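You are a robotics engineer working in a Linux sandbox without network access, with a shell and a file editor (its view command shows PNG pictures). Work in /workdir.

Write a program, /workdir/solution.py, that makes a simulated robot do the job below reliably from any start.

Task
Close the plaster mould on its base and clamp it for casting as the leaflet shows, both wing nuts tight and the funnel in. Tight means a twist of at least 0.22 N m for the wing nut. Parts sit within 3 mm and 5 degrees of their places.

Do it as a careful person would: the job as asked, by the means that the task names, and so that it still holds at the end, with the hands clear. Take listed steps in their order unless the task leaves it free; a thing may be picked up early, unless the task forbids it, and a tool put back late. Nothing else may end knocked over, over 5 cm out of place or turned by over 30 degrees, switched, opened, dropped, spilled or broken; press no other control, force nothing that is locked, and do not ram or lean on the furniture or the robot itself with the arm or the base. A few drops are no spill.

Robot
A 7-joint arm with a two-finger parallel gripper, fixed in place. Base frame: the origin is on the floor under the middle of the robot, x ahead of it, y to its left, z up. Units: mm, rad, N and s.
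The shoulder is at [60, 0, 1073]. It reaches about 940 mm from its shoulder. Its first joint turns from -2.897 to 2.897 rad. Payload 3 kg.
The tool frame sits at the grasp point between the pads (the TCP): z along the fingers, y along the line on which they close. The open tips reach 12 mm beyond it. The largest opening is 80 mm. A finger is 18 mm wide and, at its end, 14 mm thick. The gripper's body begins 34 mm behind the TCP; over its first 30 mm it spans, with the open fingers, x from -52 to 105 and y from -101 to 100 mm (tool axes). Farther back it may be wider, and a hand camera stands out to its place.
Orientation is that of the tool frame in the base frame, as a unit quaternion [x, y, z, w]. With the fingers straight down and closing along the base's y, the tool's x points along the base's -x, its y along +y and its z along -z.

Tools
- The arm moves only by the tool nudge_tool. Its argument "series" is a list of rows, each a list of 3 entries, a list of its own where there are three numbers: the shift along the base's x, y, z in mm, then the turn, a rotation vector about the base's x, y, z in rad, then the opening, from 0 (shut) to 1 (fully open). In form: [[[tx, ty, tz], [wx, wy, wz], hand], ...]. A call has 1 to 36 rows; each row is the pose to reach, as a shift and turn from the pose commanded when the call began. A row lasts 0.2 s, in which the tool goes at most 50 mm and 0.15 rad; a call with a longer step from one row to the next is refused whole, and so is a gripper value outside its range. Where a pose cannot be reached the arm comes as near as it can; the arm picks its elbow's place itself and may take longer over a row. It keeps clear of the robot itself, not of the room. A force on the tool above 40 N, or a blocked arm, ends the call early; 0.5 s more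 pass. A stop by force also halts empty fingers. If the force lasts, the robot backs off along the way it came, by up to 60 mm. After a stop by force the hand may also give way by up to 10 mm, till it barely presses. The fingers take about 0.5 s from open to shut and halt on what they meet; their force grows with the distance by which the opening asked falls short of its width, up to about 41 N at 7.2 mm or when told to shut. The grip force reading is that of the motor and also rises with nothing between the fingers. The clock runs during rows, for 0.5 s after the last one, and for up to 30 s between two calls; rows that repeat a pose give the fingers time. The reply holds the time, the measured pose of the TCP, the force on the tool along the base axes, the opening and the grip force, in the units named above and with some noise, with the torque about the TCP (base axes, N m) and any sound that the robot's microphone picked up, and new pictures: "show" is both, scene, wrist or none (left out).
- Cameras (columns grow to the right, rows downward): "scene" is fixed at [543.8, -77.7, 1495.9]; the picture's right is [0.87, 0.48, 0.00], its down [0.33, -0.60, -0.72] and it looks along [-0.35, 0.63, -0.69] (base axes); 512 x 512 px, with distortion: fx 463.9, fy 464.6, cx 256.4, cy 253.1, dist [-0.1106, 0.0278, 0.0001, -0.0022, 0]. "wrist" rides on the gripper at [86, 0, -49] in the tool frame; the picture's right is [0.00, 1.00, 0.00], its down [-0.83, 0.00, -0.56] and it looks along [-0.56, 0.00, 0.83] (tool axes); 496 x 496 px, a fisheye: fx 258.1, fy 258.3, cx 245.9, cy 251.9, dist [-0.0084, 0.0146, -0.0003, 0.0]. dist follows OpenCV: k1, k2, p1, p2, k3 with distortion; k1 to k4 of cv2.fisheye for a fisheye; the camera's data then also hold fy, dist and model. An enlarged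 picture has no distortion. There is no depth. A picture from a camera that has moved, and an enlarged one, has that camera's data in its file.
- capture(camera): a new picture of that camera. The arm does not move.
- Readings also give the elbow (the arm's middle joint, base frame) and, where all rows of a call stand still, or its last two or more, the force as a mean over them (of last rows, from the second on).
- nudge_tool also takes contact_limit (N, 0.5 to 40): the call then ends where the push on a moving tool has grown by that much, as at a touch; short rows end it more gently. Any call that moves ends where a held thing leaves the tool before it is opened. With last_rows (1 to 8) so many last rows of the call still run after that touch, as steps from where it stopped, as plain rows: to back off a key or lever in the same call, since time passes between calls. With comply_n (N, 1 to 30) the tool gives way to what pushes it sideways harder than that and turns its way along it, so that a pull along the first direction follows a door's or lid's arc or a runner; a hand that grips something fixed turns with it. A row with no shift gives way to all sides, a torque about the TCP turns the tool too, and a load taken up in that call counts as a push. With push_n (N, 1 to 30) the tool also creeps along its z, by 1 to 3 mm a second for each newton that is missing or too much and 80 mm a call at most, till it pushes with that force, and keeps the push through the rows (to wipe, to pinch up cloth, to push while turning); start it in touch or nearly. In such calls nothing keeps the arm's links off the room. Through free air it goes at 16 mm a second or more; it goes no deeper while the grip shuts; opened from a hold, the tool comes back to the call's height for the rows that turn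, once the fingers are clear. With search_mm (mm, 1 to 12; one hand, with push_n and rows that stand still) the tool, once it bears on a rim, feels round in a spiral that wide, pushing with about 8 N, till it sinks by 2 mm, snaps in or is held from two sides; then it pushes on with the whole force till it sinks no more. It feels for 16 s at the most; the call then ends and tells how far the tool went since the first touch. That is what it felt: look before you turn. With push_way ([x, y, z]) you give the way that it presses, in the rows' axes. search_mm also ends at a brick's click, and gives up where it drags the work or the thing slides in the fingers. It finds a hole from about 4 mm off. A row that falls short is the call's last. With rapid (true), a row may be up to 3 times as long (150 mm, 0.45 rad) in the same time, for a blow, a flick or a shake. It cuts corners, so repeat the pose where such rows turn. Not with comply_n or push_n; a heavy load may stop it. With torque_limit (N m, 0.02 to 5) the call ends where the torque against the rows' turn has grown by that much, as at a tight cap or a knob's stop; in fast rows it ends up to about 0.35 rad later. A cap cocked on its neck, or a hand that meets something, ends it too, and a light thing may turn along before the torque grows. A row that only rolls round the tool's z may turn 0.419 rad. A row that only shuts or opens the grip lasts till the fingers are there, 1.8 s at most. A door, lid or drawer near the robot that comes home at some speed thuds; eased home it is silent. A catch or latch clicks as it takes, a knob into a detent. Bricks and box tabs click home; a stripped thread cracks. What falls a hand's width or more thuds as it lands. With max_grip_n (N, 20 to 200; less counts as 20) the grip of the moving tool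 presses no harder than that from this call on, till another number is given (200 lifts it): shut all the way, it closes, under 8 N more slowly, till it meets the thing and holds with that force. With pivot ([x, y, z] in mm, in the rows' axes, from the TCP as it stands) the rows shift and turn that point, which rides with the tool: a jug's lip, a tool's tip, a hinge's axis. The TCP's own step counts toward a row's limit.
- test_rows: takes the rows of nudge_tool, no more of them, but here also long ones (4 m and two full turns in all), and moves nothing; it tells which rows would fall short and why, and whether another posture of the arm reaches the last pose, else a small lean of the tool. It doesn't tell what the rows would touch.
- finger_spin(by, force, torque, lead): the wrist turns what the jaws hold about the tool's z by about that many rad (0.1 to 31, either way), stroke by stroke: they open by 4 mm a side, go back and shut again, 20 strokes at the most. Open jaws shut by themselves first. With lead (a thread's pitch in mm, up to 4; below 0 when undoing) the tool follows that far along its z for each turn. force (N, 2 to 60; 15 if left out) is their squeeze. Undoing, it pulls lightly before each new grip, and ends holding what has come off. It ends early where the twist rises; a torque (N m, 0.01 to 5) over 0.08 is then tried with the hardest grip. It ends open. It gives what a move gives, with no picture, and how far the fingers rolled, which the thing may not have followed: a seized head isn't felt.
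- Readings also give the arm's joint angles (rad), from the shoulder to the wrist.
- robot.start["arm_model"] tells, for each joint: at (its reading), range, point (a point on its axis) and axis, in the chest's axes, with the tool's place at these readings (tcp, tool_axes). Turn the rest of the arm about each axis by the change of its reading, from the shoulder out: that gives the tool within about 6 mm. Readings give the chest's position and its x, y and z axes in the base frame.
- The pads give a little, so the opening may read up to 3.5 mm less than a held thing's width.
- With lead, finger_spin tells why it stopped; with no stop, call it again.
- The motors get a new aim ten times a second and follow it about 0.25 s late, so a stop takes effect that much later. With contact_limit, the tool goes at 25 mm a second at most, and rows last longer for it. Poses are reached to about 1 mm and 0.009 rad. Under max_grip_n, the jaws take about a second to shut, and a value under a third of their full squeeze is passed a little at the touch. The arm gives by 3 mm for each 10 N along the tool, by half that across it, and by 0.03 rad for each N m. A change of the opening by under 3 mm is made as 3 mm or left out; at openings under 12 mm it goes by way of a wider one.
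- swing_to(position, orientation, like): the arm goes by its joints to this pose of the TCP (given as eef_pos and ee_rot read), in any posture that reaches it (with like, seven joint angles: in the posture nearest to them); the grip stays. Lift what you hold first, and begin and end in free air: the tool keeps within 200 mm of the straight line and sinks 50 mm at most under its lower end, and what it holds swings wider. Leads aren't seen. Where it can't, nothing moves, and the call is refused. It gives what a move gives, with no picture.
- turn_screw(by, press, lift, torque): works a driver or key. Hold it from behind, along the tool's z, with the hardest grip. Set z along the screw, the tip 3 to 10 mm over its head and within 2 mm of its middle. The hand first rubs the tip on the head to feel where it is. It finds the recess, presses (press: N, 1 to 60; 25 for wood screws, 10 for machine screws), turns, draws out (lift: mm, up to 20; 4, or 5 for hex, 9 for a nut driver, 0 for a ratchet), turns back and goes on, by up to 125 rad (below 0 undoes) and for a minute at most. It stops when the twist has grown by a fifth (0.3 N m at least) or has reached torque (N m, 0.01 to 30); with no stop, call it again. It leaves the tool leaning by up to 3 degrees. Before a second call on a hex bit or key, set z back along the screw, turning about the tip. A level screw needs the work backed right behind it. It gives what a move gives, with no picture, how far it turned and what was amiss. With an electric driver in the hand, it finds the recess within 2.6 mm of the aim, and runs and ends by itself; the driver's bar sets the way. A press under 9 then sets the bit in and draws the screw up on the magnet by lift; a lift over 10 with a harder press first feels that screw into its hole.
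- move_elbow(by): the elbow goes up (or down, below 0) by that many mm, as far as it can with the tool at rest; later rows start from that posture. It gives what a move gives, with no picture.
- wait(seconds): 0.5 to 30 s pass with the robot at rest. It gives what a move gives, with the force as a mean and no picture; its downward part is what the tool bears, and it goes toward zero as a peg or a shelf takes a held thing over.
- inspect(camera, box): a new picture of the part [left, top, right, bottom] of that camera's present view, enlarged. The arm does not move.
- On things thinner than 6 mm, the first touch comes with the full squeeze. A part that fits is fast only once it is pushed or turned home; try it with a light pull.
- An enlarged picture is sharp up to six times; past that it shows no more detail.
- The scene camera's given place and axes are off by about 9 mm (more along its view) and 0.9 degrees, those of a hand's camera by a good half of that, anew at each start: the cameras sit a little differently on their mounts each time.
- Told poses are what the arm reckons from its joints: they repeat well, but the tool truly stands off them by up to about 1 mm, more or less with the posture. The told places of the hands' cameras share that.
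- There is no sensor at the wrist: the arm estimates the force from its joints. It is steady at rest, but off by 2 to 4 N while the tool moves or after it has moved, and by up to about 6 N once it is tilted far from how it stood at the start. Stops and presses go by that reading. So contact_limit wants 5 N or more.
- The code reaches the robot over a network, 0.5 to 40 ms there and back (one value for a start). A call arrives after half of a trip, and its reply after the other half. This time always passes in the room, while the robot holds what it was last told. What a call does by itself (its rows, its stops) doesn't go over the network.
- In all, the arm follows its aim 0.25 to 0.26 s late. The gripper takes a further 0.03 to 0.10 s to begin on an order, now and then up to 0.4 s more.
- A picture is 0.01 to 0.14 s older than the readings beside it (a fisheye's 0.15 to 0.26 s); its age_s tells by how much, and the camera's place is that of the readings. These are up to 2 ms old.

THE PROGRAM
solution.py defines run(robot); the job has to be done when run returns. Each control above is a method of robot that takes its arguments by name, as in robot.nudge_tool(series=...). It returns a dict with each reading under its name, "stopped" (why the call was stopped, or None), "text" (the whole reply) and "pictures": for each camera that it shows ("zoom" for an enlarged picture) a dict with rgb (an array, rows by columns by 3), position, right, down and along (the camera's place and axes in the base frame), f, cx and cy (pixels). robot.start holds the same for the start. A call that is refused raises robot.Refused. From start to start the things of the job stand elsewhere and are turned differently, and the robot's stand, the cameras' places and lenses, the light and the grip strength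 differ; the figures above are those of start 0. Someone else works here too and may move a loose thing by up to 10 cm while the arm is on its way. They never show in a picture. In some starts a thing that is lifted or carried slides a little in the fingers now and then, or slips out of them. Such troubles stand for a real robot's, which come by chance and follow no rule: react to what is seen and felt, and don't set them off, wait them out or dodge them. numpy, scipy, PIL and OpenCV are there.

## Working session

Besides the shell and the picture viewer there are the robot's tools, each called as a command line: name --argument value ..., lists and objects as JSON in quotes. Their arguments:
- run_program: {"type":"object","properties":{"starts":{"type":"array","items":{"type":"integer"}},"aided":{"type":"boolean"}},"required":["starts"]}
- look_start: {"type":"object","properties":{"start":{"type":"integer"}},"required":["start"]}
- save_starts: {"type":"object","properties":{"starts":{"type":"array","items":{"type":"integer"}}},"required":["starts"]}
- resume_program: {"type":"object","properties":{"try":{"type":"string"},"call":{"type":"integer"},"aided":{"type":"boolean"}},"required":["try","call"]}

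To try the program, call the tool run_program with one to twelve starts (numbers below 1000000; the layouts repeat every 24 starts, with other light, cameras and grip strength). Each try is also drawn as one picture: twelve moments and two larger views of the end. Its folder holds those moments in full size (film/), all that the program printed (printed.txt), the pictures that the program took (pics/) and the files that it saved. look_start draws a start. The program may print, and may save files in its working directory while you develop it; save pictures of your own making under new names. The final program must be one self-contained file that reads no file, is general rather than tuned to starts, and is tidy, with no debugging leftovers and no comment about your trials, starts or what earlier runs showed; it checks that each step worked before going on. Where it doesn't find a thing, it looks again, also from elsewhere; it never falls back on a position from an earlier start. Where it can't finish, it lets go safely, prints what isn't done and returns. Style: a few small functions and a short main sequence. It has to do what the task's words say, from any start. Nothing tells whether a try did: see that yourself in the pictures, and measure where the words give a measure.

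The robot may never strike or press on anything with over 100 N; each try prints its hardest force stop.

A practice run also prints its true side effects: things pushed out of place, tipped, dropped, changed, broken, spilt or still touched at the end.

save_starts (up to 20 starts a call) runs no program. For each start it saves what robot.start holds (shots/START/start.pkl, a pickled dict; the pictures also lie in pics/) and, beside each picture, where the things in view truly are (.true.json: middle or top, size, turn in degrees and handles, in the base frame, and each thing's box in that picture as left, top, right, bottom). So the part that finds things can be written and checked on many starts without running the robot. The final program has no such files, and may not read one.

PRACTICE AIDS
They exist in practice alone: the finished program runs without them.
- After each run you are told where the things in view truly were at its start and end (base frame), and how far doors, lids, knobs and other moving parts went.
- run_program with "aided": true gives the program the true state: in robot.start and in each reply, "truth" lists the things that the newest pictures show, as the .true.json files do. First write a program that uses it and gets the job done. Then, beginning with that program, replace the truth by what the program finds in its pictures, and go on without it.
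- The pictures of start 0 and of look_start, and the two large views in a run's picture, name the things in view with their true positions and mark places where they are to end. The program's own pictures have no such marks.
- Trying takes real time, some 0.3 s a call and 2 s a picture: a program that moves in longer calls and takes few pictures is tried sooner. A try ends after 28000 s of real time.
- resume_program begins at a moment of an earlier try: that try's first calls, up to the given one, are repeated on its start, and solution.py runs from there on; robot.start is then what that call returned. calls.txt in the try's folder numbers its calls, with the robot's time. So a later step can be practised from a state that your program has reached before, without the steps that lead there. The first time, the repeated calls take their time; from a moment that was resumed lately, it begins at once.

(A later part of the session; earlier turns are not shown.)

```bash
cd /workdir && cat build.sh && ./build.sh && wc -l solution.py && python3 -c "import solution" && grep -n -i -E "devlog|debug|truth|open\(|imwrite|pickle" solution.py | head; sed -n 1,400p solution.py
```

```text
#!/bin/bash
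# build.sh [dev [extra.py]]
cd /workdir
cat src/a_geom.py src/b_parts.py src/c_view.py src/c_search.py src/d_*.py src/e_*.py $(ls src/[f-y]_*.py 2>/dev/null) src/z_main.py > solution.py
if [ "$1" = dev ]; then cat devlog.py $2 >> solution.py; fi
python3 -c "exec(open('solution.py').read())" && wc -l solution.py
1578 solution.py
1578 solution.py
"""Closes the plaster mould on its base and clamps it, in the order of the leaflet.

Every part has a small solid model. Its edges are matched with those in the pictures, on the
table, in the fingers and on the mould, and each step is checked before the next one begins.
Units are mm, rad and N; a pose is a 4 x 4 matrix.
"""
from collections import namedtuple
from contextlib import contextmanager
from dataclasses import dataclass
from functools import lru_cache
from itertools import cycle, islice, product

import cv2
import numpy as np
from numpy.linalg import inv, norm
from scipy import fft
from scipy.optimize import least_squares
from scipy.spatial.transform import Rotation

DEG = np.pi / 180


class Trouble(Exception):
    """A step did not work."""


# ---------------------------------------------------------------- poses

def pose(x=0.0, y=0.0, z=0.0, rx=0.0, ry=0.0, rz=0.0):
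    T = np.eye(4)
    T[:3, :3] = Rotation.from_rotvec([rx, ry, rz]).as_matrix()
    T[:3, 3] = x, y, z
    return T


def apply(T, points):
    return np.asarray(points, float) @ T[:3, :3].T + T[:3, 3]


def turn_of(T):
    return Rotation.from_matrix(T[:3, :3]).as_rotvec()


def heading(T):
    return np.arctan2(T[1, 0], T[0, 0])


def wrapped(angle, period=2 * np.pi):
    return (angle + period / 2) % period - period / 2


def nudged(T, shift=(0, 0, 0), turn=(0, 0, 0)):
    """The pose shifted, and turned about its own origin, in the room's axes."""
    return pose(*T[:3, 3] + shift, *turn) @ pose(*-T[:3, 3]) @ T


def tilt(T, up=1):
    """The angle between the pose's z axis and straight up (or down, for -1)."""
    return np.arccos(np.clip(up * T[2, 2], -1, 1))


def righted(T, left=0.0, up=1):
    """The pose turned the shortest way till only so much of its tilt is left."""
    return nudged(T, turn=unit(np.cross(T[:3, 2], [0, 0, up])) * max(0, tilt(T, up) - left))


def apart(A, B):
    """The distance (mm) and the angle (degrees) between two poses."""
    return norm(A[:3, 3] - B[:3, 3]), norm(turn_of(A @ inv(B))) / DEG


def unit(v):
    return v / np.maximum(norm(v, axis=-1, keepdims=True), 1e-9)


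# ---------------------------------------------------------------- solid models

def line(a, b):
    """Points along a straight edge, each with its direction."""
    a, b = np.array(a, float), np.array(b, float)
    n = max(2, int(norm(b - a) / (2 + norm(b - a) / 60)))
    points = a + (np.arange(n)[:, None] + 0.5) / n * (b - a)
    return np.hstack([points, np.tile(unit(b - a), (n, 1))])


class Prism:
    """A convex outline of (u, z) corners, drawn out along a level axis: y if u is x, or x if u is y."""

    def __init__(self, corners, span, along=1):
        self.corners, self.span, self.along = np.array(corners, float), span, along
        inward = unit(np.roll(self.corners, -1, 0) - self.corners)[:, ::-1] * [-1, 1]
        self.inward = inward * np.sign(inward[0] @ (self.corners.mean(0) - self.corners[0]))
        self.offset = (self.inward * self.corners).sum(1)

    def depth(self, P):
        depth = np.minimum(P[..., self.along] - self.span[0], self.span[1] - P[..., self.along])
        for (a, b), offset in zip(self.inward, self.offset):
            depth = np.minimum(depth, a * P[..., 1 - self.along] + b * P[..., 2] - offset)
        return depth

    def creases(self):
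        near, far = (np.insert(self.corners, self.along, end, axis=1) for end in self.span)
        return np.vstack([line(a, b) for a, b in (*zip(near, far), *zip(near, np.roll(near, 1, 0)),
                                                  *zip(far, np.roll(far, 1, 0)))])

    def outline(self, eye):
        return []


def box(x, y, z):
    return Prism([(x[0], z[0]), (x[1], z[0]), (x[1], z[1]), (x[0], z[1])], sorted(y))


class Round:
    """A body of revolution about an upright axis; its profile is a list of (z, radius)."""

    def __init__(self, *profile, x=0.0):
        self.z, self.r = np.array(profile, float).T
        self.x = x

    def depth(self, P):
        side = np.interp(P[..., 2], self.z, self.r) - np.hypot(P[..., 0] - self.x, P[..., 1])
        return np.minimum(side, np.minimum(P[..., 2] - self.z[0], self.z[-1] - P[..., 2]))

    def creases(self):
        a = [np.linspace(0, 2 * np.pi, int(16 + 2 * r), endpoint=False) + 0.04 for r in self.r]
        return np.vstack([np.c_[self.x + r * np.cos(t), r * np.sin(t), z + 0 * t, -np.sin(t), np.cos(t), 0 * t]
                          for z, r, t in zip(self.z, self.r, a)])

    def outline(self, eye):
        lines, away = [], np.hypot(eye[0] - self.x, eye[1])
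        for z0, r0, z1, r1 in zip(self.z, self.r, self.z[1:], self.r[1:]):
            cos = (r0 + (eye[2] - z0) * (r1 - r0) / max(z1 - z0, 1e-6)) / max(away, 1e-6)
            if z1 - z0 > 3 and abs(cos) < 0.95:
                for t in np.arctan2(eye[1], eye[0] - self.x) + np.array([1, -1]) * np.arccos(cos):
                    lines.append(line(*[[self.x + r * np.cos(t), r * np.sin(t), z] for z, r in ((z0, r0), (z1, r1))]))
        return lines


class Shape:
    """Solids less holes, with the edges that a picture can show."""

    def __init__(self, solids, holes=(), drawn=()):
        self.solids, self.holes = solids, holes
        edges = np.vstack([s.creases() for s in (*solids, *holes)])
        u = unit(np.cross(edges[:, 3:], [0.48, 0.6, 0.64]))
        v = np.cross(edges[:, 3:], u)
        share = np.mean([self.depth(edges[:, :3] + 0.4 * (np.cos(t) * u + np.sin(t) * v)) > 0
                         for t in np.arange(36) * 10 * DEG], axis=0)
        self.creases = np.vstack([edges[(abs(share - 0.5) > 0.07) & (abs(share - 0.5) < 0.42)], *drawn])
        skin = np.vstack([edges] + [e for s in solids for eye in np.eye(3)[:2] * 1e4 for e in s.outline(eye)])[:, :3]
        self.skin = skin[self.depth(skin) > -0.1]
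        self.low, self.high = self.skin.min(0), self.skin.max(0)
        self.middle, self.radius = (self.low + self.high) / 2, norm(self.high - self.low) / 2
        cloud = np.random.default_rng(0).uniform(self.low, self.high, (1500, 3))
        self.core = cloud[self.depth(cloud) > 1][:150]

    def depth(self, P):
        """How far inside the points lie; below 0 outside."""
        inside = np.max([s.depth(P) for s in self.solids], axis=0)
        return np.min([inside] + [-h.depth(P) for h in self.holes], axis=0)

    def depth_of_box(self, P):
        return np.minimum(P - self.low, self.high - P).min(-1)

    def edges(self, eye):
        return np.vstack([self.creases] + [e for s in self.solids for e in s.outline(eye)])

    def hides(self, eye, points, slack=0.0):
        """Which of the points it hides from the eye."""
        ray = eye - points
        ray = np.where(abs(ray) < 1e-6, 1e-6, ray)
        ends = np.sort([(self.low - slack - 0.5 - points) / ray, (self.high + slack + 0.5 - points) / ray], axis=0)
        first, last = np.maximum(ends[0].max(1), 0), np.minimum(ends[1].min(1), 1)
        hidden = first < last
        t = first[hidden, None] + (last - first)[hidden, None] * np.linspace(0.02, 1, 40) ** 1.5
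        hidden[hidden] = (self.depth(points[hidden, None] + t[..., None] * ray[hidden, None]) > 0.2 - slack).any(1)
        return hidden


def gap(a, where_a, b, where_b):
    """About how far apart two shapes are, 30 at the most; below 0 where they overlap."""
    least = 30.0
    for one, other, T in ((a, b, inv(where_b) @ where_a), (b, a, inv(where_a) @ where_b)):
        if other.depth_of_box(apply(T, one.middle)) < -one.radius - least:
            break
        P = apply(T, one.skin)
        P = P[other.depth_of_box(P) > -least]
        least = min(least, -other.depth(P).max(initial=-least))
    return least


def lowest(shape, T):
    return apply(T, shape.skin)[:, 2].min()


def stood(shape, T):
    """The pose, shifted so that the shape's middle is over the origin and its lowest point on z = 0."""
    return pose(*-apply(T, shape.middle)[:2], -lowest(shape, T)) @ T


# ---------------------------------------------------------------- the parts, each standing on z = 0

def bore(radius, height, x=0.0):
    return Round((-1, radius), (0, radius), (height, radius), (height + 1, radius), x=x)


TABLE, SLAB, STUD_X, SHOULDER_Z, STUD_TOP = 750, 18, 78, 125, 152
STUD = (-3, 7), (0, 7), (SHOULDER_Z, 7), (SHOULDER_Z + 0.01, 3.9), (STUD_TOP - 1, 3.9), (STUD_TOP, 2.9)
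CAVITY = (19.51, 21), (34, 26.4), (48, 27.7), (64, 24.5), (80, 15), (90, 11.5), (100, 13)
PARTING = (0, 24.6), (19.5, 24.6), *CAVITY, (100.01, 28.75), (105, 29.75)
WING = (8, 2.4), (18.6, 9), (20, 20), (17.6, 23), (12.9, 23), (8, 12)

BASE = Shape([box((-100, 100), (-85, 85), (-SLAB, -1.8)), Round((-3, 6), (0, 6), (5.5, 6), (7, 4.5)),
              Round(*STUD, x=-STUD_X), Round(*STUD, x=STUD_X)])
PLUG = Shape([Round((0, 24), (18, 24), (18.01, 15), (21, 13))], [bore(6.5, 7)])
HALF = Shape([box((-52, 52), (0, 42), (0, 105))], [Round((-1, 24.6), *PARTING, (106, 29.75))],
             [line((s * r0, 0, z0), (s * r1, 0, z1))
              for (z0, r0), (z1, r1) in zip(PARTING, PARTING[1:]) for s in (1, -1)])
YOKE = Shape([box((-8, 8), (-51.5, 51.5), (0, 47))],
             [box((-20, 20), (-42.5, 42.5), (-12, 33)),
              Prism([(-46, -1), (46, -1), (42.5, 9), (-42.5, 9)], (-20, 20), 0)],
             [line((x, a * s, za), (x, b * s, zb)) for x in (-8, 8) for s in (1, -1)
              for a, za, b, zb in ((0, 33, 42.5, 33), (42.5, 33, 42.5, 9))])
COLLAR = Shape([Round((0, 26.5), (1.5, 28), (24.5, 28), (26, 26.5))], [bore(12.4, 26)])
BAR = Shape([box((-95, 95), (-19, 19), (0, 16))], [bore(4.75, 16, -STUD_X), bore(10, 16), bore(4.75, 16, STUD_X)])
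NUT = Shape([Round((0, 9), (11, 9), (12, 8))] + [Prism(np.multiply(WING, (s, 1)), (-2, 2)) for s in (1, -1)],
            [bore(4.25, 12)])
FUNNEL = Shape([Round((-24, 7.4), (-12, 9.4), (-0.01, 9.4), (0, 14), (2.9, 14), (2.91, 9.25), (28, 28), (40, 28))],
               [Round((-25, 5.5), (-24, 5.5), (4, 5.5), (28, 25.3), (40, 25.3), (41, 25.3))])
REST = Shape([box((-80, 80), (-22, 22), (0, 30))])
LEAFLET = Shape([Prism([(-97, 0), (96, 0), (53, 265)], (-210, 210), 0)], [],
                [line((x0, 150 * up0 - 97, 265 * up0), (x1, 150 * up1 - 97, 265 * up1)) for x0, up0, x1, up1 in (
                    (-201, 0.325, 201, 0.325), (-201, 0.615, 201, 0.615), (84, 0.05, 165, 0.05),
                    (84, 0.275, 165, 0.275), (84, 0.05, 84, 0.275), (165, 0.05, 165, 0.275))])


@lru_cache
def fingers(opening):
    """Both fingers in the tool's axes."""
    return Shape([Prism([(s * (opening / 2 + y), z) for y, z in outline], (-half, half), 0) for s in (1, -1)
                  for half, outline in ((9, ((0, 12), (14, 12), (14, -6), (0, -6))),
                                        (10.5, ((1, -6), (15, -6), (27, -24), (27, -34), (10, -34))))])


# The dark faces of the fingers, 40 mm apart, as the hand camera sees them.
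PADS = Shape([box((-9.6, 8.4), (s * 20.1, s * 29.5), (-4.85, 10.55)) for s in (1, -1)])
PALM = Shape([box((-22, 22), (-102, 102), (-50, -34)), box((-30, 30), (-104, 104), (-105, -50)),
              box((-43, 43), (-90, 90), (-150, -100)), Round((-280, 49), (-150, 49)),
              box((-52, -28), (-18, 18), (-86, -44))])
CAMERA = Shape([Prism([(72, -50), (93, -44), (106, -62), (106, -76), (72, -76)], (-14, 14)),
                box((25, 85), (-6, 6), (-96, -60))])
# The wrist's housing and the end of the forearm, with x towards the elbow.
WRIST = Shape([Prism([(r * np.sin(a), r * np.cos(a)) for a in np.arange(15, 360, 30) * DEG], span)
               for r, span in ((45, (-47, 20)), (50, (20, 120)))] + [box((0, 150), (60, 115), (-45, 45))])
DOWN = pose(rx=np.pi)


def tool_at(point, towards, pitch=0.0):
    """Fingers down at a point, the camera's side turned to a heading; a pitch below 0 lowers the camera."""
    return pose(*point, rz=towards) @ DOWN @ pose(ry=pitch)


# The tool's pose on the part before the jaws shut, and after: a part that is taken askew turns into line with them.
Grip = namedtuple("Grip", "start tool width opening cost swing", defaults=[0.0])


def grips(width, play, points, headings, pitches=(0, 12, -12, 24, -24, 36, -36), cost=0.0):
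    """Ways to hold an upright part; a pitched hand is raised so that its fingertips come no lower."""
    found = []
    for (i, point), towards, pitch in product(enumerate(points), headings, np.multiply(pitches, DEG)):
        tool = pose(z=9 * abs(np.sin(pitch)) + 12 * np.cos(pitch) - 12) @ tool_at(point, towards * DEG, pitch)
        found.append(Grip(tool, tool, width, width + 2 * play, cost + abs(pitch) / (8 * DEG) + i / 2))
    return found


def leaning(plain, leans, play):
    """The grips with the hand leant sideways, to reach farther."""
    return [Grip(grip.tool @ pose(rx=side * lean * DEG), grip.tool, grip.width, min(78, grip.width + 2 * play),
                 grip.cost + lean / 3) for grip in plain for lean in leans for side in (1, -1)]


def bite(shape, tool, width):
    """How much of the pads bears on the shape when they shut to this width: 1 if both bear fully."""
    pad = np.array(list(product(np.linspace(-9, 8, 10), [width / 2 - 1], np.linspace(-4, 10.5, 8))))
    return min(np.mean(shape.depth(apply(tool, pad * [1, side, 1])) > 0) for side in (1, -1))


def pinch(kind, where, waist, side, pitch, lean, skew=0.0, tip=0.0, aside=0.0, along=0.0, back=0.0):
    """A grip across a waist of a part that lies anyhow; None if the waist is steep or the hand does not fit round it.

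    The hand leans by a share of the waist's slope; it may also start askew, tipped, off centre and farther back.
    """
    point, axis, width = waist
    across, opening = where[:3, :3] @ axis, min(80, round(width + 14 + 28 * abs(skew) + 2 * abs(aside)))
    slope, level, middle = np.arcsin(np.clip(across[2], -1, 1)), unit(across * [1, 1, 0]), apply(where, point)
    if abs(slope) > 0.5:
        return None
    tool = tool_at(middle, np.arctan2(level[1], level[0]) + side * np.pi / 2, pitch * DEG)
    tool = nudged(tool, along * np.cross(level, Z) + back * Z, lean * slope * np.cross(level, Z))
    lift = max(0, lowest(kind.shape, where) + 1.2 - lowest(fingers(opening), tool @ pose(rx=tip)))
    start = inv(where) @ pose(*middle, rz=skew) @ pose(*aside * level + lift * Z - middle) @ tool @ pose(rx=tip)
    hand = [(PALM, start), (CAMERA, start)] + [(fingers(opening), start @ pose(z=-way)) for way in (0, 12)]
    if lift > 9 or any(gap(*part, kind.shape, np.eye(4)) < 1 + abs(aside) / 12 for part in hand):
        return None
    cost = abs(pitch) / 25 + lift / 6 + 4 * abs(slope) * (2 - lean) + 6 * (abs(skew) + abs(tip))
    return Grip(start, inv(where) @ pose(z=lift) @ tool, width, opening, cost + (abs(aside) + abs(along) + back) / 8)


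@lru_cache
def pinches(kind, up):
    """The plain ways to hold a fallen part, given which way is up in its own axes."""
    where = pose(0, 0, 0, *Rotation.align_vectors([Z], [up])[0].as_rotvec())
    found = (pinch(kind, where, waist, side, pitch, lean) for waist in kind.waists for side in (1, -1)
             for pitch in range(-35, 56, 10) for lean in ((0, 1) if abs(np.dot(up, waist[1])) > 0.08 else (1,)))
    return [grip for grip in found if grip]


def diameters(z, width):
    return [((0, 0, z), (np.cos(a * DEG), np.sin(a * DEG), 0), width) for a in range(0, 180, 15)]


# Colours are ranges of hue (degrees), saturation and brightness (the table's is 1).
WHITE, SLATE = ((-180, 180), (0, 0.22), (0.3, 9)), ((-180, 180), (0, 0.35), (0, 0.68))
RED, BLUE = ((-20, 15), (0.3, 1), (0.1, 9)), ((-175, -115), (0.25, 1), (0.05, 9))
WOOD, BRASS = ((10, 50), (0.24, 0.75), (0.1, 9)), ((18, 65), (0.5, 1), (0.1, 9))
ROUND, X, Y, Z = range(0, 360, 15), *np.eye(3)


@dataclass(eq=False)
class Kind:
    name: str
    shape: Shape
    colour: tuple
    turns: list             # the headings that are searched
    grips: list = ()        # those that can set the part in its place
    rough_grips: list = ()  # those that can only fetch it
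    waists: list = ()       # (point, axis, width) to pinch it by when it has fallen over
    rocks: float = 0        # the tilt from which it still settles upright
    falls: list = ()        # the turns about x and y to search when a white part has fallen


base = Kind("base", BASE, SLATE, range(0, 180, 3))
leaflet = Kind("leaflet", LEAFLET, WHITE, np.arange(-30, 31, 1.5))
rest = Kind("rest", REST, WOOD, range(0, 180, 3))
plug = Kind("plug", PLUG, WHITE, [0], rocks=30,
            grips=grips(48, 5, [(0, 0, 14.5)], ROUND),
            rough_grips=leaning(grips(48, 5, [(0, 0, 18.5)], ROUND, (0, 24), 4), (9,), 8),
            waists=diameters(13, 48) + [((0, 0, 10), Z, 21)],
            falls=[(turn, 0) for turn in (20, 40, 65, 90, 150, 180)])
SIDES = grips(42, 10, [(23, 21, 87), (-23, 21, 87)], (0, 180), cost=6)
half = Kind("mould half", HALF, WHITE, range(0, 360, 5), rocks=12,
            grips=grips(34, 9, [(0, 25, 99)], (0, 180), (0,)),
            rough_grips=SIDES + leaning(SIDES, (9, 18, 26), 18),
            waists=[((x, 21, 80), Y, 42) for x in (30, -30)] + [((x, 2, 54), X, 26) for x in (39, -39)],
            falls=[(turn, 0) for turn in (18, -18, 75, -75, 90, -90, -105)] + [(0, 15), (0, -15), (0, 90), (0, -90)])
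yoke = Kind("yoke", YOKE, RED, range(0, 180, 5), rocks=9,
            grips=grips(16, 6, [(0, 33, 47), (0, -33, 47)], (90, 270))
            + grips(16, 5, [(0, 43, 47), (0, -43, 47)], (90, 270), cost=5),
            rough_grips=leaning(grips(16, 6, [(0, 0, 42)], (90, 270), cost=3), (0, 10), 9),
            waists=[((0, y, z), Y, 9) for y in (47, -47) for z in (17, 21)]
            + [((0, y, 40), axis, width) for axis, width in ((X, 16), (Z, 14)) for y in (0, 28, -28)])
collar = Kind("collar", COLLAR, WHITE, [0], rocks=30,
              grips=grips(56, 5, [(0, 0, 19.5)], ROUND),
              rough_grips=leaning(grips(56, 5, [(0, 0, 22)], ROUND, (0, 24), 4), (9,), 8),
              waists=diameters(16, 56) + [((0, 0, 13), Z, 26)],
              falls=[(turn, 0) for turn in (20, 40, 65, 90)])
bar = Kind("bar", BAR, WOOD, np.arange(0, 180, 2.5), rocks=60,
           grips=grips(38, 4, [(x, 0, 14.5) for x in (0, 20, -20, 40, -40)], (0, 180)),
           rough_grips=grips(38, 4, [(x, 0, 14.5) for x in (60, -60, 78, -78)], (0, 180), cost=3),
           waists=[((x, 0, 10), Y, 38) for x in (0, 40, -40, 78, -78)] + [((0, y, 8), Z, 16) for y in (12, -12)])
nut = Kind("wing nut", NUT, BRASS, range(0, 180, 10), rocks=24,
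           grips=grips(40, 5, [(0, 0, 21)], (90, 270), (0,)),
           rough_grips=grips(40, 5, [(0, 0, 21)], (90, 270)) + grips(18, 4, [(0, 0, 14)], (0, 180, 25, -25, 155, 205)),
           waists=[((0, 0, 16), X, 40), ((0, 0, 12), Y, 18), ((0, 0, 9), Z, 18)])
funnel = Kind("funnel", FUNNEL, BLUE, [0],
              grips=grips(56, 5, [(0, 0, 38)], ROUND),
              waists=diameters(34, 56) + diameters(-13, 17.5))

# A step's place is in the base's axes: x along the studs, y towards the leaflet. The part is checked from its
# hover; the hand stands off towards the camera's side where the part would hide the base.
Step = namedtuple("Step", "name kind place hover stand_off", defaults=[0])
BAR_TOP, NUT_START, THREAD = 142, 149.4, 1.25
STEPS = [Step("foot plug", plug, pose(), pose(z=22)),
         Step("rear half", half, pose(), pose(0, 12, 28)),
         Step("front half", half, pose(rz=np.pi), pose(0, -20, 28)),
         Step("first yoke", yoke, pose(41, 0, 72.5), pose(z=48)),
         Step("second yoke", yoke, pose(-41, 0, 72.5), pose(z=48)),
         Step("collar", collar, pose(z=100), pose(z=28)),
         Step("clamp bar", bar, pose(z=126), pose(0, -45, 43), 45),
         Step("first wing nut", nut, pose(-STUD_X, 0, NUT_START), pose(z=15)),
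         Step("second wing nut", nut, pose(STUD_X, 0, NUT_START), pose(z=15)),
         Step("funnel", funnel, pose(z=BAR_TOP), pose(z=36))]


# ---------------------------------------------------------------- pictures

class View:
    """A picture, its camera's pose, and the bodies known to be in the way, each as (shape, pose)."""
```

```bash
cd /workdir && sed -n 400,800p solution.py
```

```text
    def __init__(self, picture, camera, white, tool=None, opening=0):
        self.data, self.camera, self.tool, self.clear_side = picture, camera, tool, np.array([0, 0, 1])
        self.blockers = self.hand = [] if tool is None else [(fingers(round(opening)), tool)]
        if tool is not None:
            self.clear_side = np.cross(*apply(inv(camera) @ tool, [(22, 50, -32), (22, -50, -32)]))
        self.image = (picture["rgb"] / white).astype(np.float32)
        hue, saturation, value = np.moveaxis(cv2.cvtColor(cv2.blur(self.image, (3, 3)), cv2.COLOR_RGB2HSV), -1, 0)
        self.hsv = wrapped(hue, 360), saturation, value / np.percentile(value[::4, ::4], 90)
        grain = self.image - cv2.GaussianBlur(self.image, (0, 0), 1.5)
        self.grain = float(np.clip(np.percentile(abs(grain[::3, ::3]), 45), 0.5, 3))

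    def pixels(self, P):
        """Pixels of points given in the camera's axes."""
        return project(self.data, P)

    def sample(self, image, pixels):
        x, y = np.moveaxis(pixels.astype(np.float32), -1, 0)
        return cv2.remap(image, x, y, cv2.INTER_LINEAR, borderMode=cv2.BORDER_REPLICATE)

    def shows(self, P):
        size = np.array(self.image.shape[1::-1])
        inside = (abs(self.pixels(P) - size / 2) < size / 2 - 4).all(-1)
        return inside & (P[..., 2] > 0.4 * norm(P, axis=-1)) & (P @ self.clear_side > 0)

    def tinted(self, colour):
        """1 where the picture has this colour."""
        return np.all([(low <= v) & (v <= high) for v, (low, high) in zip(self.hsv, colour)], axis=0).astype(np.float32)

    def uncovered(self, points, T):
        """Those of the points, at the pose T in the camera's axes, that nothing else hides."""
        points = points[self.shows(apply(T, points[:, :3]))]
        for other, where in self.blockers:
            to_other = inv(where) @ self.camera
            points = points[~other.hides(to_other[:3, 3], apply(to_other @ T, points[:, :3]), slack=0.8)]
        return points

    def visible_edges(self, shape, T):
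        eye = inv(T)[:3, 3]
        edges = self.uncovered(shape.edges(eye), T)
        return edges[~shape.hides(eye, edges[:, :3])]

    def match(self, edges, T, reach):
        """For each edge point: the picture's edge near it, the normal, mm per pixel, and how clear it is."""
        P = apply(T, edges[:, :3])
        at = self.pixels(P)
        along = self.pixels(P + edges[:, 3:] @ T[:3, :3].T) - at
        normal = unit(along)[:, ::-1] * [1, -1]
        across = unit(np.cross(P, edges[:, 3:] @ T[:3, :3].T))
        scale = 1 / np.maximum(abs(((self.pixels(P + across) - at) * normal).sum(1)), 1e-3)
        span = np.clip(reach / scale, 1.5, 60)
        steps = np.arange(-int(span.max()) - 5, int(span.max()) + 6)
        strip = np.mean([self.sample(self.image, (at + k * along)[:, None] + steps[:, None] * normal[:, None])
                         for k in np.linspace(-1.2, 1.2, 7)], axis=0)
        slope = strip[:, 5:-3] - strip[:, 3:-5]
        sharp = np.minimum(norm(slope, axis=2), norm(slope - (strip[:, 8:] - strip[:, 6:-2]
                                                              + strip[:, 2:-6] - strip[:, :-8]) / 2, axis=2))
        slope, steps = norm(slope, axis=2), steps[5:-5]
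        left, mid, right = slope[:, :-2], slope[:, 1:-1], slope[:, 2:]
        clear = sharp[:, 1:-1] ** 2 / (sharp[:, 1:-1] ** 2 + (5 * self.grain) ** 2) * ((mid >= left) & (mid > right))
        merit = clear * (1 + 0.1 * np.log1p(mid)) * np.maximum(1 - (steps / (span[:, None] + 1)) ** 2, 0)
        i = np.arange(len(P)), merit.argmax(1)
        found, bend = merit[i] > 0, np.maximum(2 * (2 * mid[i] - left[i] - right[i]), 1e-3)
        shift = steps[i[1]] + found * (right[i] - left[i]) / bend
        return at + shift[:, None] * normal, normal, scale, found * clear[i]


def colour_cast(picture):
    """The colour that the light and the camera give to the white table."""
    pixels = picture["rgb"].reshape(-1, 3)
    pixels = pixels[pixels.max(1) < 252]
    low, high = np.percentile(pixels.sum(1), (65, 90))
    white = np.median(pixels[(pixels.sum(1) >= low) & (pixels.sum(1) <= high)], axis=0)
    return white / white.mean()


def told_pose(picture):
    axes = Rotation.from_matrix(np.c_[picture["right"], picture["down"], picture["along"]])
    return pose(*picture["position"], *axes.as_rotvec())


def project(camera, P):
    x, y, z = np.moveaxis(P, -1, 0)
    k = camera.get("dist", np.zeros(5))
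    if camera.get("model") == "fisheye":
        r = np.maximum(np.hypot(x, y), 1e-9)
        t = np.arctan2(r, z)
        gain = t * np.polyval([k[3], k[2], k[1], k[0], 1], t * t) / r
        a, b = x * gain, y * gain
    else:
        x, y = x / np.maximum(z, 1), y / np.maximum(z, 1)
        r2 = x * x + y * y
        gain = np.polyval([k[4], k[1], k[0], 1], np.minimum(r2, 2))
        a = x * gain + 2 * k[2] * x * y + k[3] * (r2 + 2 * x * x)
        b = y * gain + 2 * k[3] * x * y + k[2] * (r2 + 2 * y * y)
    return np.stack([camera["f"] * a + camera["cx"], camera.get("fy", camera["f"]) * b + camera["cy"]], -1)


def fit(links, spread, reaches=(6, 4, 3, 2, 1.2, 0.8)):
    """Finds the numbers x that lay the models' edges on those of the pictures.

    A link is (view, shape, function of x that gives the shape's pose in the camera's axes);
    spread tells how far from 0 each number is expected. Returns x and the share of edges found.
    """
    spread = np.array(spread, float)
    x, support = np.zeros(len(spread)), 0.0
    for reach in reaches:
        terms = []
        for view, shape, where in links:
            edges = view.visible_edges(shape, where(x))
            if len(edges) > 5:
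                terms.append((view, where, edges[:, :3], *view.match(edges, where(x), reach)))
        if not terms:
            return x, 0.0
        scale, clear = (np.concatenate([t[i] for t in terms]) for i in (5, 6))

        def misses(x):
            return np.concatenate([((view.pixels(apply(where(x), P)) - at) * normal).sum(1)
                                   for view, where, P, at, normal, *_ in terms]) * scale

        J = np.array([misses(x + 1e-3 * s) - misses(x) for s in np.diag(spread)]).T / 1e-3
        start, step = misses(x), np.zeros(len(x))
        for width in (1.0, 0.6, 0.4, 0.3, 0.25):
            miss = start + J @ step
            weight = clear / (1 + (miss / (width * reach + 0.3 * scale)) ** 2) ** 2 / (0.3 * reach + 0.3 + scale) ** 2
            step -= np.linalg.solve(J.T * weight @ J + np.eye(len(x)), J.T * weight @ miss + x / spread + step)
        x = x + step * spread
        support = np.mean(clear * np.exp(-((start + J @ step) / (0.4 + 0.7 * scale)) ** 2))
    return x, support


def edge_field(view, tint, plane, grid):
    """The picture's edges as if they lay in a plane: strength up to 1, and the direction doubled."""
    P = apply(inv(view.camera) @ plane, grid)
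    at = view.pixels(P)
    flat = cv2.GaussianBlur(view.sample(view.image, at), (0, 0), 0.8)
    slope = cv2.Sobel(flat, -1, 1, 0, scale=1 / 8) + 1j * cv2.Sobel(flat, -1, 0, 1, scale=1 / 8)
    field = (slope ** 2).sum(2)
    field /= cv2.dilate(abs(field), np.ones((5, 5))) + (1.2 * view.grain) ** 2
    field *= view.shows(P) * cv2.dilate(view.sample(tint, at), np.ones((5, 5)))
    field = np.dstack([field.real, field.imag])
    return cv2.GaussianBlur(field, (0, 0), 1.0) - cv2.GaussianBlur(field, (0, 0), 3.0)


def search(views, kind, centre, reach, lying=None):
    """Yields poses round a centre, within reach (x, y), those first where the level edges fit the pictures best."""
    turns, lying = (kind.turns, np.eye(4)) if lying is None else (range(0, 360, 10), stood(kind.shape, lying))
    edges = kind.shape.edges(inv(lying)[:3, 2] * 1e4)
    level = np.hstack([apply(lying, edges[:, :3]), edges[:, 3:] @ lying[:3, :3].T])
    level, tints = level[abs(level[:, 5]) < 0.35], [view.tinted(kind.colour) for view in views]
    cell = np.clip(np.sqrt(2 * kind.shape.radius) / 6, 1.2, 4)
    rim = int(norm(level[:, :2], axis=1).max() / cell) + 2
    nx, ny = (int(r / cell) for r in reach)
    grid = np.dstack(np.meshgrid(np.arange(-nx - rim, nx + rim + 1), np.arange(-ny - rim, ny + rim + 1), [0])) * cell
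    size = [cv2.getOptimalDFTSize(n) for n in grid.shape[:2]]
    layers, scores, turns = [], [], np.multiply(turns, DEG)
    while len(level):
        top = level[:, 2] > level[:, 2].max() - 3.1
        if top.sum() > 12:
            plane = centre @ pose(z=level[top, 2].mean())
            field = sum(edge_field(view, tint, plane, grid) for view, tint in zip(views, tints))
            layers.append((level[top], fft.fft2(field[..., 0] + 1j * field[..., 1], size)))
        level = level[~top]
    for turn in turns:
        total = 0
        for edges, spectrum in layers:
            stencil = np.zeros(size, np.complex64)
            x, y = np.rint(apply(pose(rz=turn), edges[:, :3])[:, :2] / cell).astype(int).T + rim
            np.add.at(stencil, (y, x), -((edges[:, 3] + 1j * edges[:, 4]) * np.exp(1j * turn)) ** 2)
            total = total + spectrum * fft.fft2(stencil).conj()
        scores.append(fft.ifft2(total).real[:2 * ny + 1, :2 * nx + 1])
    scores = np.array(scores)
    for _ in range(300):
        k, i, j = np.unravel_index(scores.argmax(), scores.shape)
        yield centre @ pose((j - nx) * cell, (i - ny) * cell, rz=turns[k]) @ lying
        scores[np.cos(turns - turns[k]) > 0.96, max(i - 3, 0):i + 4, max(j - 3, 0):j + 4] -= 1e3


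def patches(view, kind, known):
    """Where the picture has the part's colour, apart from the known things that have it too."""
    tint = view.tinted(kind.colour)
    for thing in (thing for thing in known if thing.kind.colour is kind.colour or thing.kind is leaflet):
        P = apply(inv(view.camera) @ thing.pose, thing.kind.shape.skin)
        if view.shows(P).any():
            ahead = P[P[:, 2] > 0.3 * norm(P, axis=1)]
            cv2.fillConvexPoly(tint, cv2.convexHull(view.pixels(ahead).astype(np.int32)), 0)
    return cv2.GaussianBlur(tint, (0, 0), 1.2)


def tumble(views, kind, centre, reach, known):
    """Yields poses turned anyhow, those first that lie best within the pictures' patches of the part's colour."""
    rng, tints = np.random.default_rng(0), [patches(view, kind, known) for view in views]

    def votes(points):
        seen = [apply(inv(view.camera), points) for view in views]
        total = sum(view.shows(P) * view.sample(tint, view.pixels(P)) for view, tint, P in zip(views, tints, seen))
        total *= points[..., 2] > TABLE - 1
        for thing in known:
            P = apply(inv(thing.pose), points)
            near = (total > 0) & (thing.kind.shape.depth_of_box(P) > 0)
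            total[near] *= thing.kind.shape.depth(P[near]) < 1
        return total

    seeds = apply(centre, rng.uniform(-np.array(reach), reach, (600, 600, 3)))
    at = seeds.reshape(-1, 3)[np.argsort(-votes(seeds).ravel() - rng.random(360000))[:500]]
    body = np.vstack([rng.choice(kind.shape.core, 25), rng.choice(kind.shape.skin, 45)]) - kind.shape.middle
    body[25:] *= 0.96
    turns, scores = Rotation.random(len(at), random_state=0).as_matrix(), np.zeros(len(at))
    for size in np.geomspace(1, 0.06, 70):
        new_turns = Rotation.from_rotvec(rng.normal(0, 0.8 * size, at.shape)).as_matrix() @ turns
        new_at = at + rng.normal(0, 0.25 * kind.shape.radius * size, at.shape)
        new_scores = votes(new_at[:, None] + body @ new_turns.transpose(0, 2, 1)).mean(1)
        better = new_scores > scores
        turns[better], at[better], scores[better] = new_turns[better], new_at[better], new_scores[better]
    for i in np.argsort(-scores):
        yield pose(*at[i], *Rotation.from_matrix(turns[i]).as_rotvec()) @ pose(*-kind.shape.middle)


LEVEL = 4, 4, 0.01, 1e-4, 1e-4, 0.08


def refine(views, kind, guess, spread=LEVEL, reaches=None):
    """Fits a pose near a guess; returns it with a score, from 0 to 1, for its edges and its colour."""
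    x, support = fit([(v, kind.shape, lambda x, v=v: inv(v.camera) @ nudged(guess, x[:3], x[3:])) for v in views],
                     spread, reaches or np.geomspace(spread[0] + 1.5, 1.2, 4))
    found, tints, seen = nudged(guess, x[:3], x[3:]), [0.7] * 5, 0
    for view in views:
        T = inv(view.camera) @ found
        core = view.uncovered(kind.shape.core, T)
        seen += len(view.visible_edges(kind.shape, T))
        if len(core):
            tints.extend(view.sample(view.tinted(kind.colour), view.pixels(apply(T, core))[None])[0])
    return found, support * min(1, 1.4 * np.mean(tints)) * min(1, 6 * seen / len(kind.shape.creases))


# ---------------------------------------------------------------- the arm

class Arm:
    def __init__(self, robot):
        self.robot = robot
        self.note(robot.start)
        self.aim, self.opening = self.pose, min(robot.start["gripper_width"], 80)
        self.shoulder = np.add(robot.start["chest position"], robot.start["arm_model"]["point"][1])

    def note(self, reply):
        self.width, self.joints, self.stop = reply["gripper_width"], reply["joint angles"], reply.get("stopped") or ""
        self.pose = pose(*reply["eef_pos"], *Rotation.from_quat(reply["ee_rot"]).as_rotvec())

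    def bearing(self, T):
        return np.arctan2(*(T[:2, 3] - self.shoulder[:2])[::-1])

    def twist(self, T):
        """How far the hand, if set upright, is turned from 'camera towards the robot'."""
        return (heading(righted(T, up=-1)) - self.bearing(T) - 45 * DEG) % (2 * np.pi) - 135 * DEG

    def posture(self, T, swing=0.0):
        """The reach to spare and the forearm's direction in the tool's axes, with the elbow swung aside by an angle."""
        forearm = to_shoulder = (self.shoulder - T[:3, 3]) @ T[:3, :3] + 207 * Z
        for _ in range(3):
            chord = to_shoulder - 88 * unit(forearm * [1, 1, 0])
            span, chord = norm(chord), unit(chord)
            slope = np.arccos(min(1, (span ** 2 + 393 ** 2 - 327 ** 2) / (2 * 393 * span))) + 0.21
            aside = unit(np.cross(chord, T[2, :3]))
            outward = np.sin(swing) * aside - np.cos(swing) * np.cross(chord, aside)
            forearm = np.cos(slope) * chord + np.sin(slope) * outward
        return 712 - span, forearm

    def leeway(self, T, swing=0.0):
        """The reach (mm) and the twist (degrees) that the arm has to spare."""
        spare, (x, y, _) = self.posture(T, swing)
        twist, added = self.twist(T) / DEG - 45, wrapped(np.arctan2(y, x) - self.twist(T)) / DEG
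        return spare, min(151 - abs(twist + added), 163 - abs(twist), 70 - abs(added))

    def strain(self, T):
        """0 for an easy pose, more near the limits of reach and twist, infinite beyond them."""
        spare, slack = self.leeway(T)
        return np.inf if min(spare, slack) < 0 else max(0, 3 - spare / 8) + max(0, 3 - slack / 5)

    def wrist(self, T, swing):
        x, y, z = self.posture(T, swing)[1]
        return T @ pose(rz=np.arctan2(y, x)) @ pose(88, 0, -207, ry=-np.arcsin(z))

    def joints_for(self, T, swing):
        """The joint angles that bring the tool to this pose, with the elbow swung aside by an angle."""
        model, forearm = self.robot.start["arm_model"], self.wrist(T, swing)[:3, 0]
        start = pose(*model["tcp"], *Rotation.from_matrix(np.transpose(model["tool_axes"])).as_rotvec())

        def misses(angles):
            links = [pose(*self.robot.start["chest position"])]
            for turn, point, axis in zip(angles - model["at"], np.array(model["point"]), np.array(model["axis"])):
                links.append(links[-1] @ pose(*point, *turn * axis) @ pose(*-point))
            off = inv(T) @ links[-1] @ start
            return np.r_[off[:3, 3] / 100, turn_of(off), links[4][:3, :3] @ model["axis"][4] + forearm]

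        return least_squares(misses, self.joints).x

    def within_reach(self, T):
        """The pose, drawn in towards the shoulder if need be."""
        return pose(*unit((self.shoulder - T[:3, 3]) * [1, 1, 0]) * 1.2 * max(0, 4 - self.posture(T)[0])) @ T

    def path(self, start, end, step=40, turn_step=0.13):
        """Poses along a straight line, turning the way that the wrist allows."""
        swing = self.bearing(end) + self.twist(end) - self.bearing(start) - self.twist(start)
        lean, shift = turn_of(pose(rz=-swing) @ end @ inv(start)), end[:3, 3] - start[:3, 3]
        n = int(max(norm(shift) / step, (abs(swing) + norm(lean)) / turn_step)) + 1
        return [nudged(nudged(start, turn=s * lean), s * shift, (0, 0, s * swing)) for s in np.arange(1, n + 1) / n]

    def follow(self, poses, **limits):
        """Moves through the poses; tells whether it got to the last one."""
        for leg in (poses[i:i + 36] for i in range(0, len(poses), 36)):
            hand = float(self.opening) / 80
            rows = [[(T - self.aim)[:3, 3].tolist(), turn_of(T @ inv(self.aim)).tolist(), hand] for T in leg]
            self.note(self.robot.nudge_tool(series=rows, **limits))
            if not self.stop and np.greater(apart(self.pose, leg[-1]), (8, 4)).any():
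                self.stop = "the arm fell short"
            if not self.arrived(leg[-1]):
                return False
        return True

    def arrived(self, aim):
        self.aim = self.pose if self.stop else aim
        if "left the tool" in self.stop and not self.opening:
            raise Trouble("the part slipped out of the fingers")
        return not self.stop

    def set_elbow(self, swing):
        """Raises the elbow, or swings it aside by an angle; the latter needs free air round the hand."""
        if swing:
            self.note(self.robot.swing_to(position=self.aim[:3, 3].tolist(),
                                          orientation=Rotation.from_matrix(self.aim[:3, :3]).as_quat().tolist(),
                                          like=self.joints_for(self.aim, swing).tolist()))
        else:
            self.note(self.robot.move_elbow(by=200))
        return self.arrived(self.aim)

    def move(self, target, step=40, **limits):
        """A straight move. Open fingers that brush past a thing may report it as lost; the move then goes on."""
        for _ in range(3):
            if self.follow(self.path(self.aim, target, step) + [target], **limits):
                return True
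            if "left the tool" not in self.stop:
                break
        return False

    def go(self, target, step=10, **limits):
        """A short, exact move: it makes up for how far the tool now stands off its aim."""
        return self.move(target @ inv(self.pose) @ self.aim, step, **limits)

    def rise(self, height, step=20, **limits):
        return self.move(self.within_reach(pose(z=height) @ self.aim), step, **limits)

    def jaws(self, opening):
        self.opening = opening
        self.follow([self.aim] * 3)


# ---------------------------------------------------------------- what is where

SURE, CERTAIN = 0.45, 0.62
RAISED, ADRIFT = (-0.25, 0.25), (-0.85, 0.85)  # how far the elbow may stand aside
FINE = 7, 5, 3, 2, 1.2, 0.8
CLOSE = 3, 3, 1, 0.003, 0.003, 0.06
ROUGH = 8, 8, 12, 0.02, 0.02, 0.08
LOOSE = 4, 4, 4, 0.15, 0.15, 0.15


class Thing:
    """A part that has been found. Its place is its pose on its carrier, or on the table if there is none.

    Its step is the one it has served for, and its stops are the spots where it has been put down.
    """

    def __init__(self, kind, where):
        self.kind, self.carrier, self.place, self.step, self.stops = kind, None, where, None, []

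    @property
    def pose(self):
        return self.carrier.pose @ self.place if self.carrier else self.place

    @property
    def middle(self):
        return apply(self.pose, self.kind.shape.middle)

    @property
    def upright(self):
        return tilt(self.pose) < 6 * DEG

    def put(self, where, carrier=None):
        self.carrier, self.place = carrier, inv(carrier.pose) @ where if carrier else where

    @contextmanager
    def supposed_at(self, where):
        before = self.carrier, self.place
        self.put(where)
        yield
        self.carrier, self.place = before

    def corners(self, margin=0):
        low, high = self.kind.shape.low - margin, self.kind.shape.high + margin
        return apply(self.pose, [np.where([i & 1, i & 2, i & 4], high, low) for i in range(8)])
```

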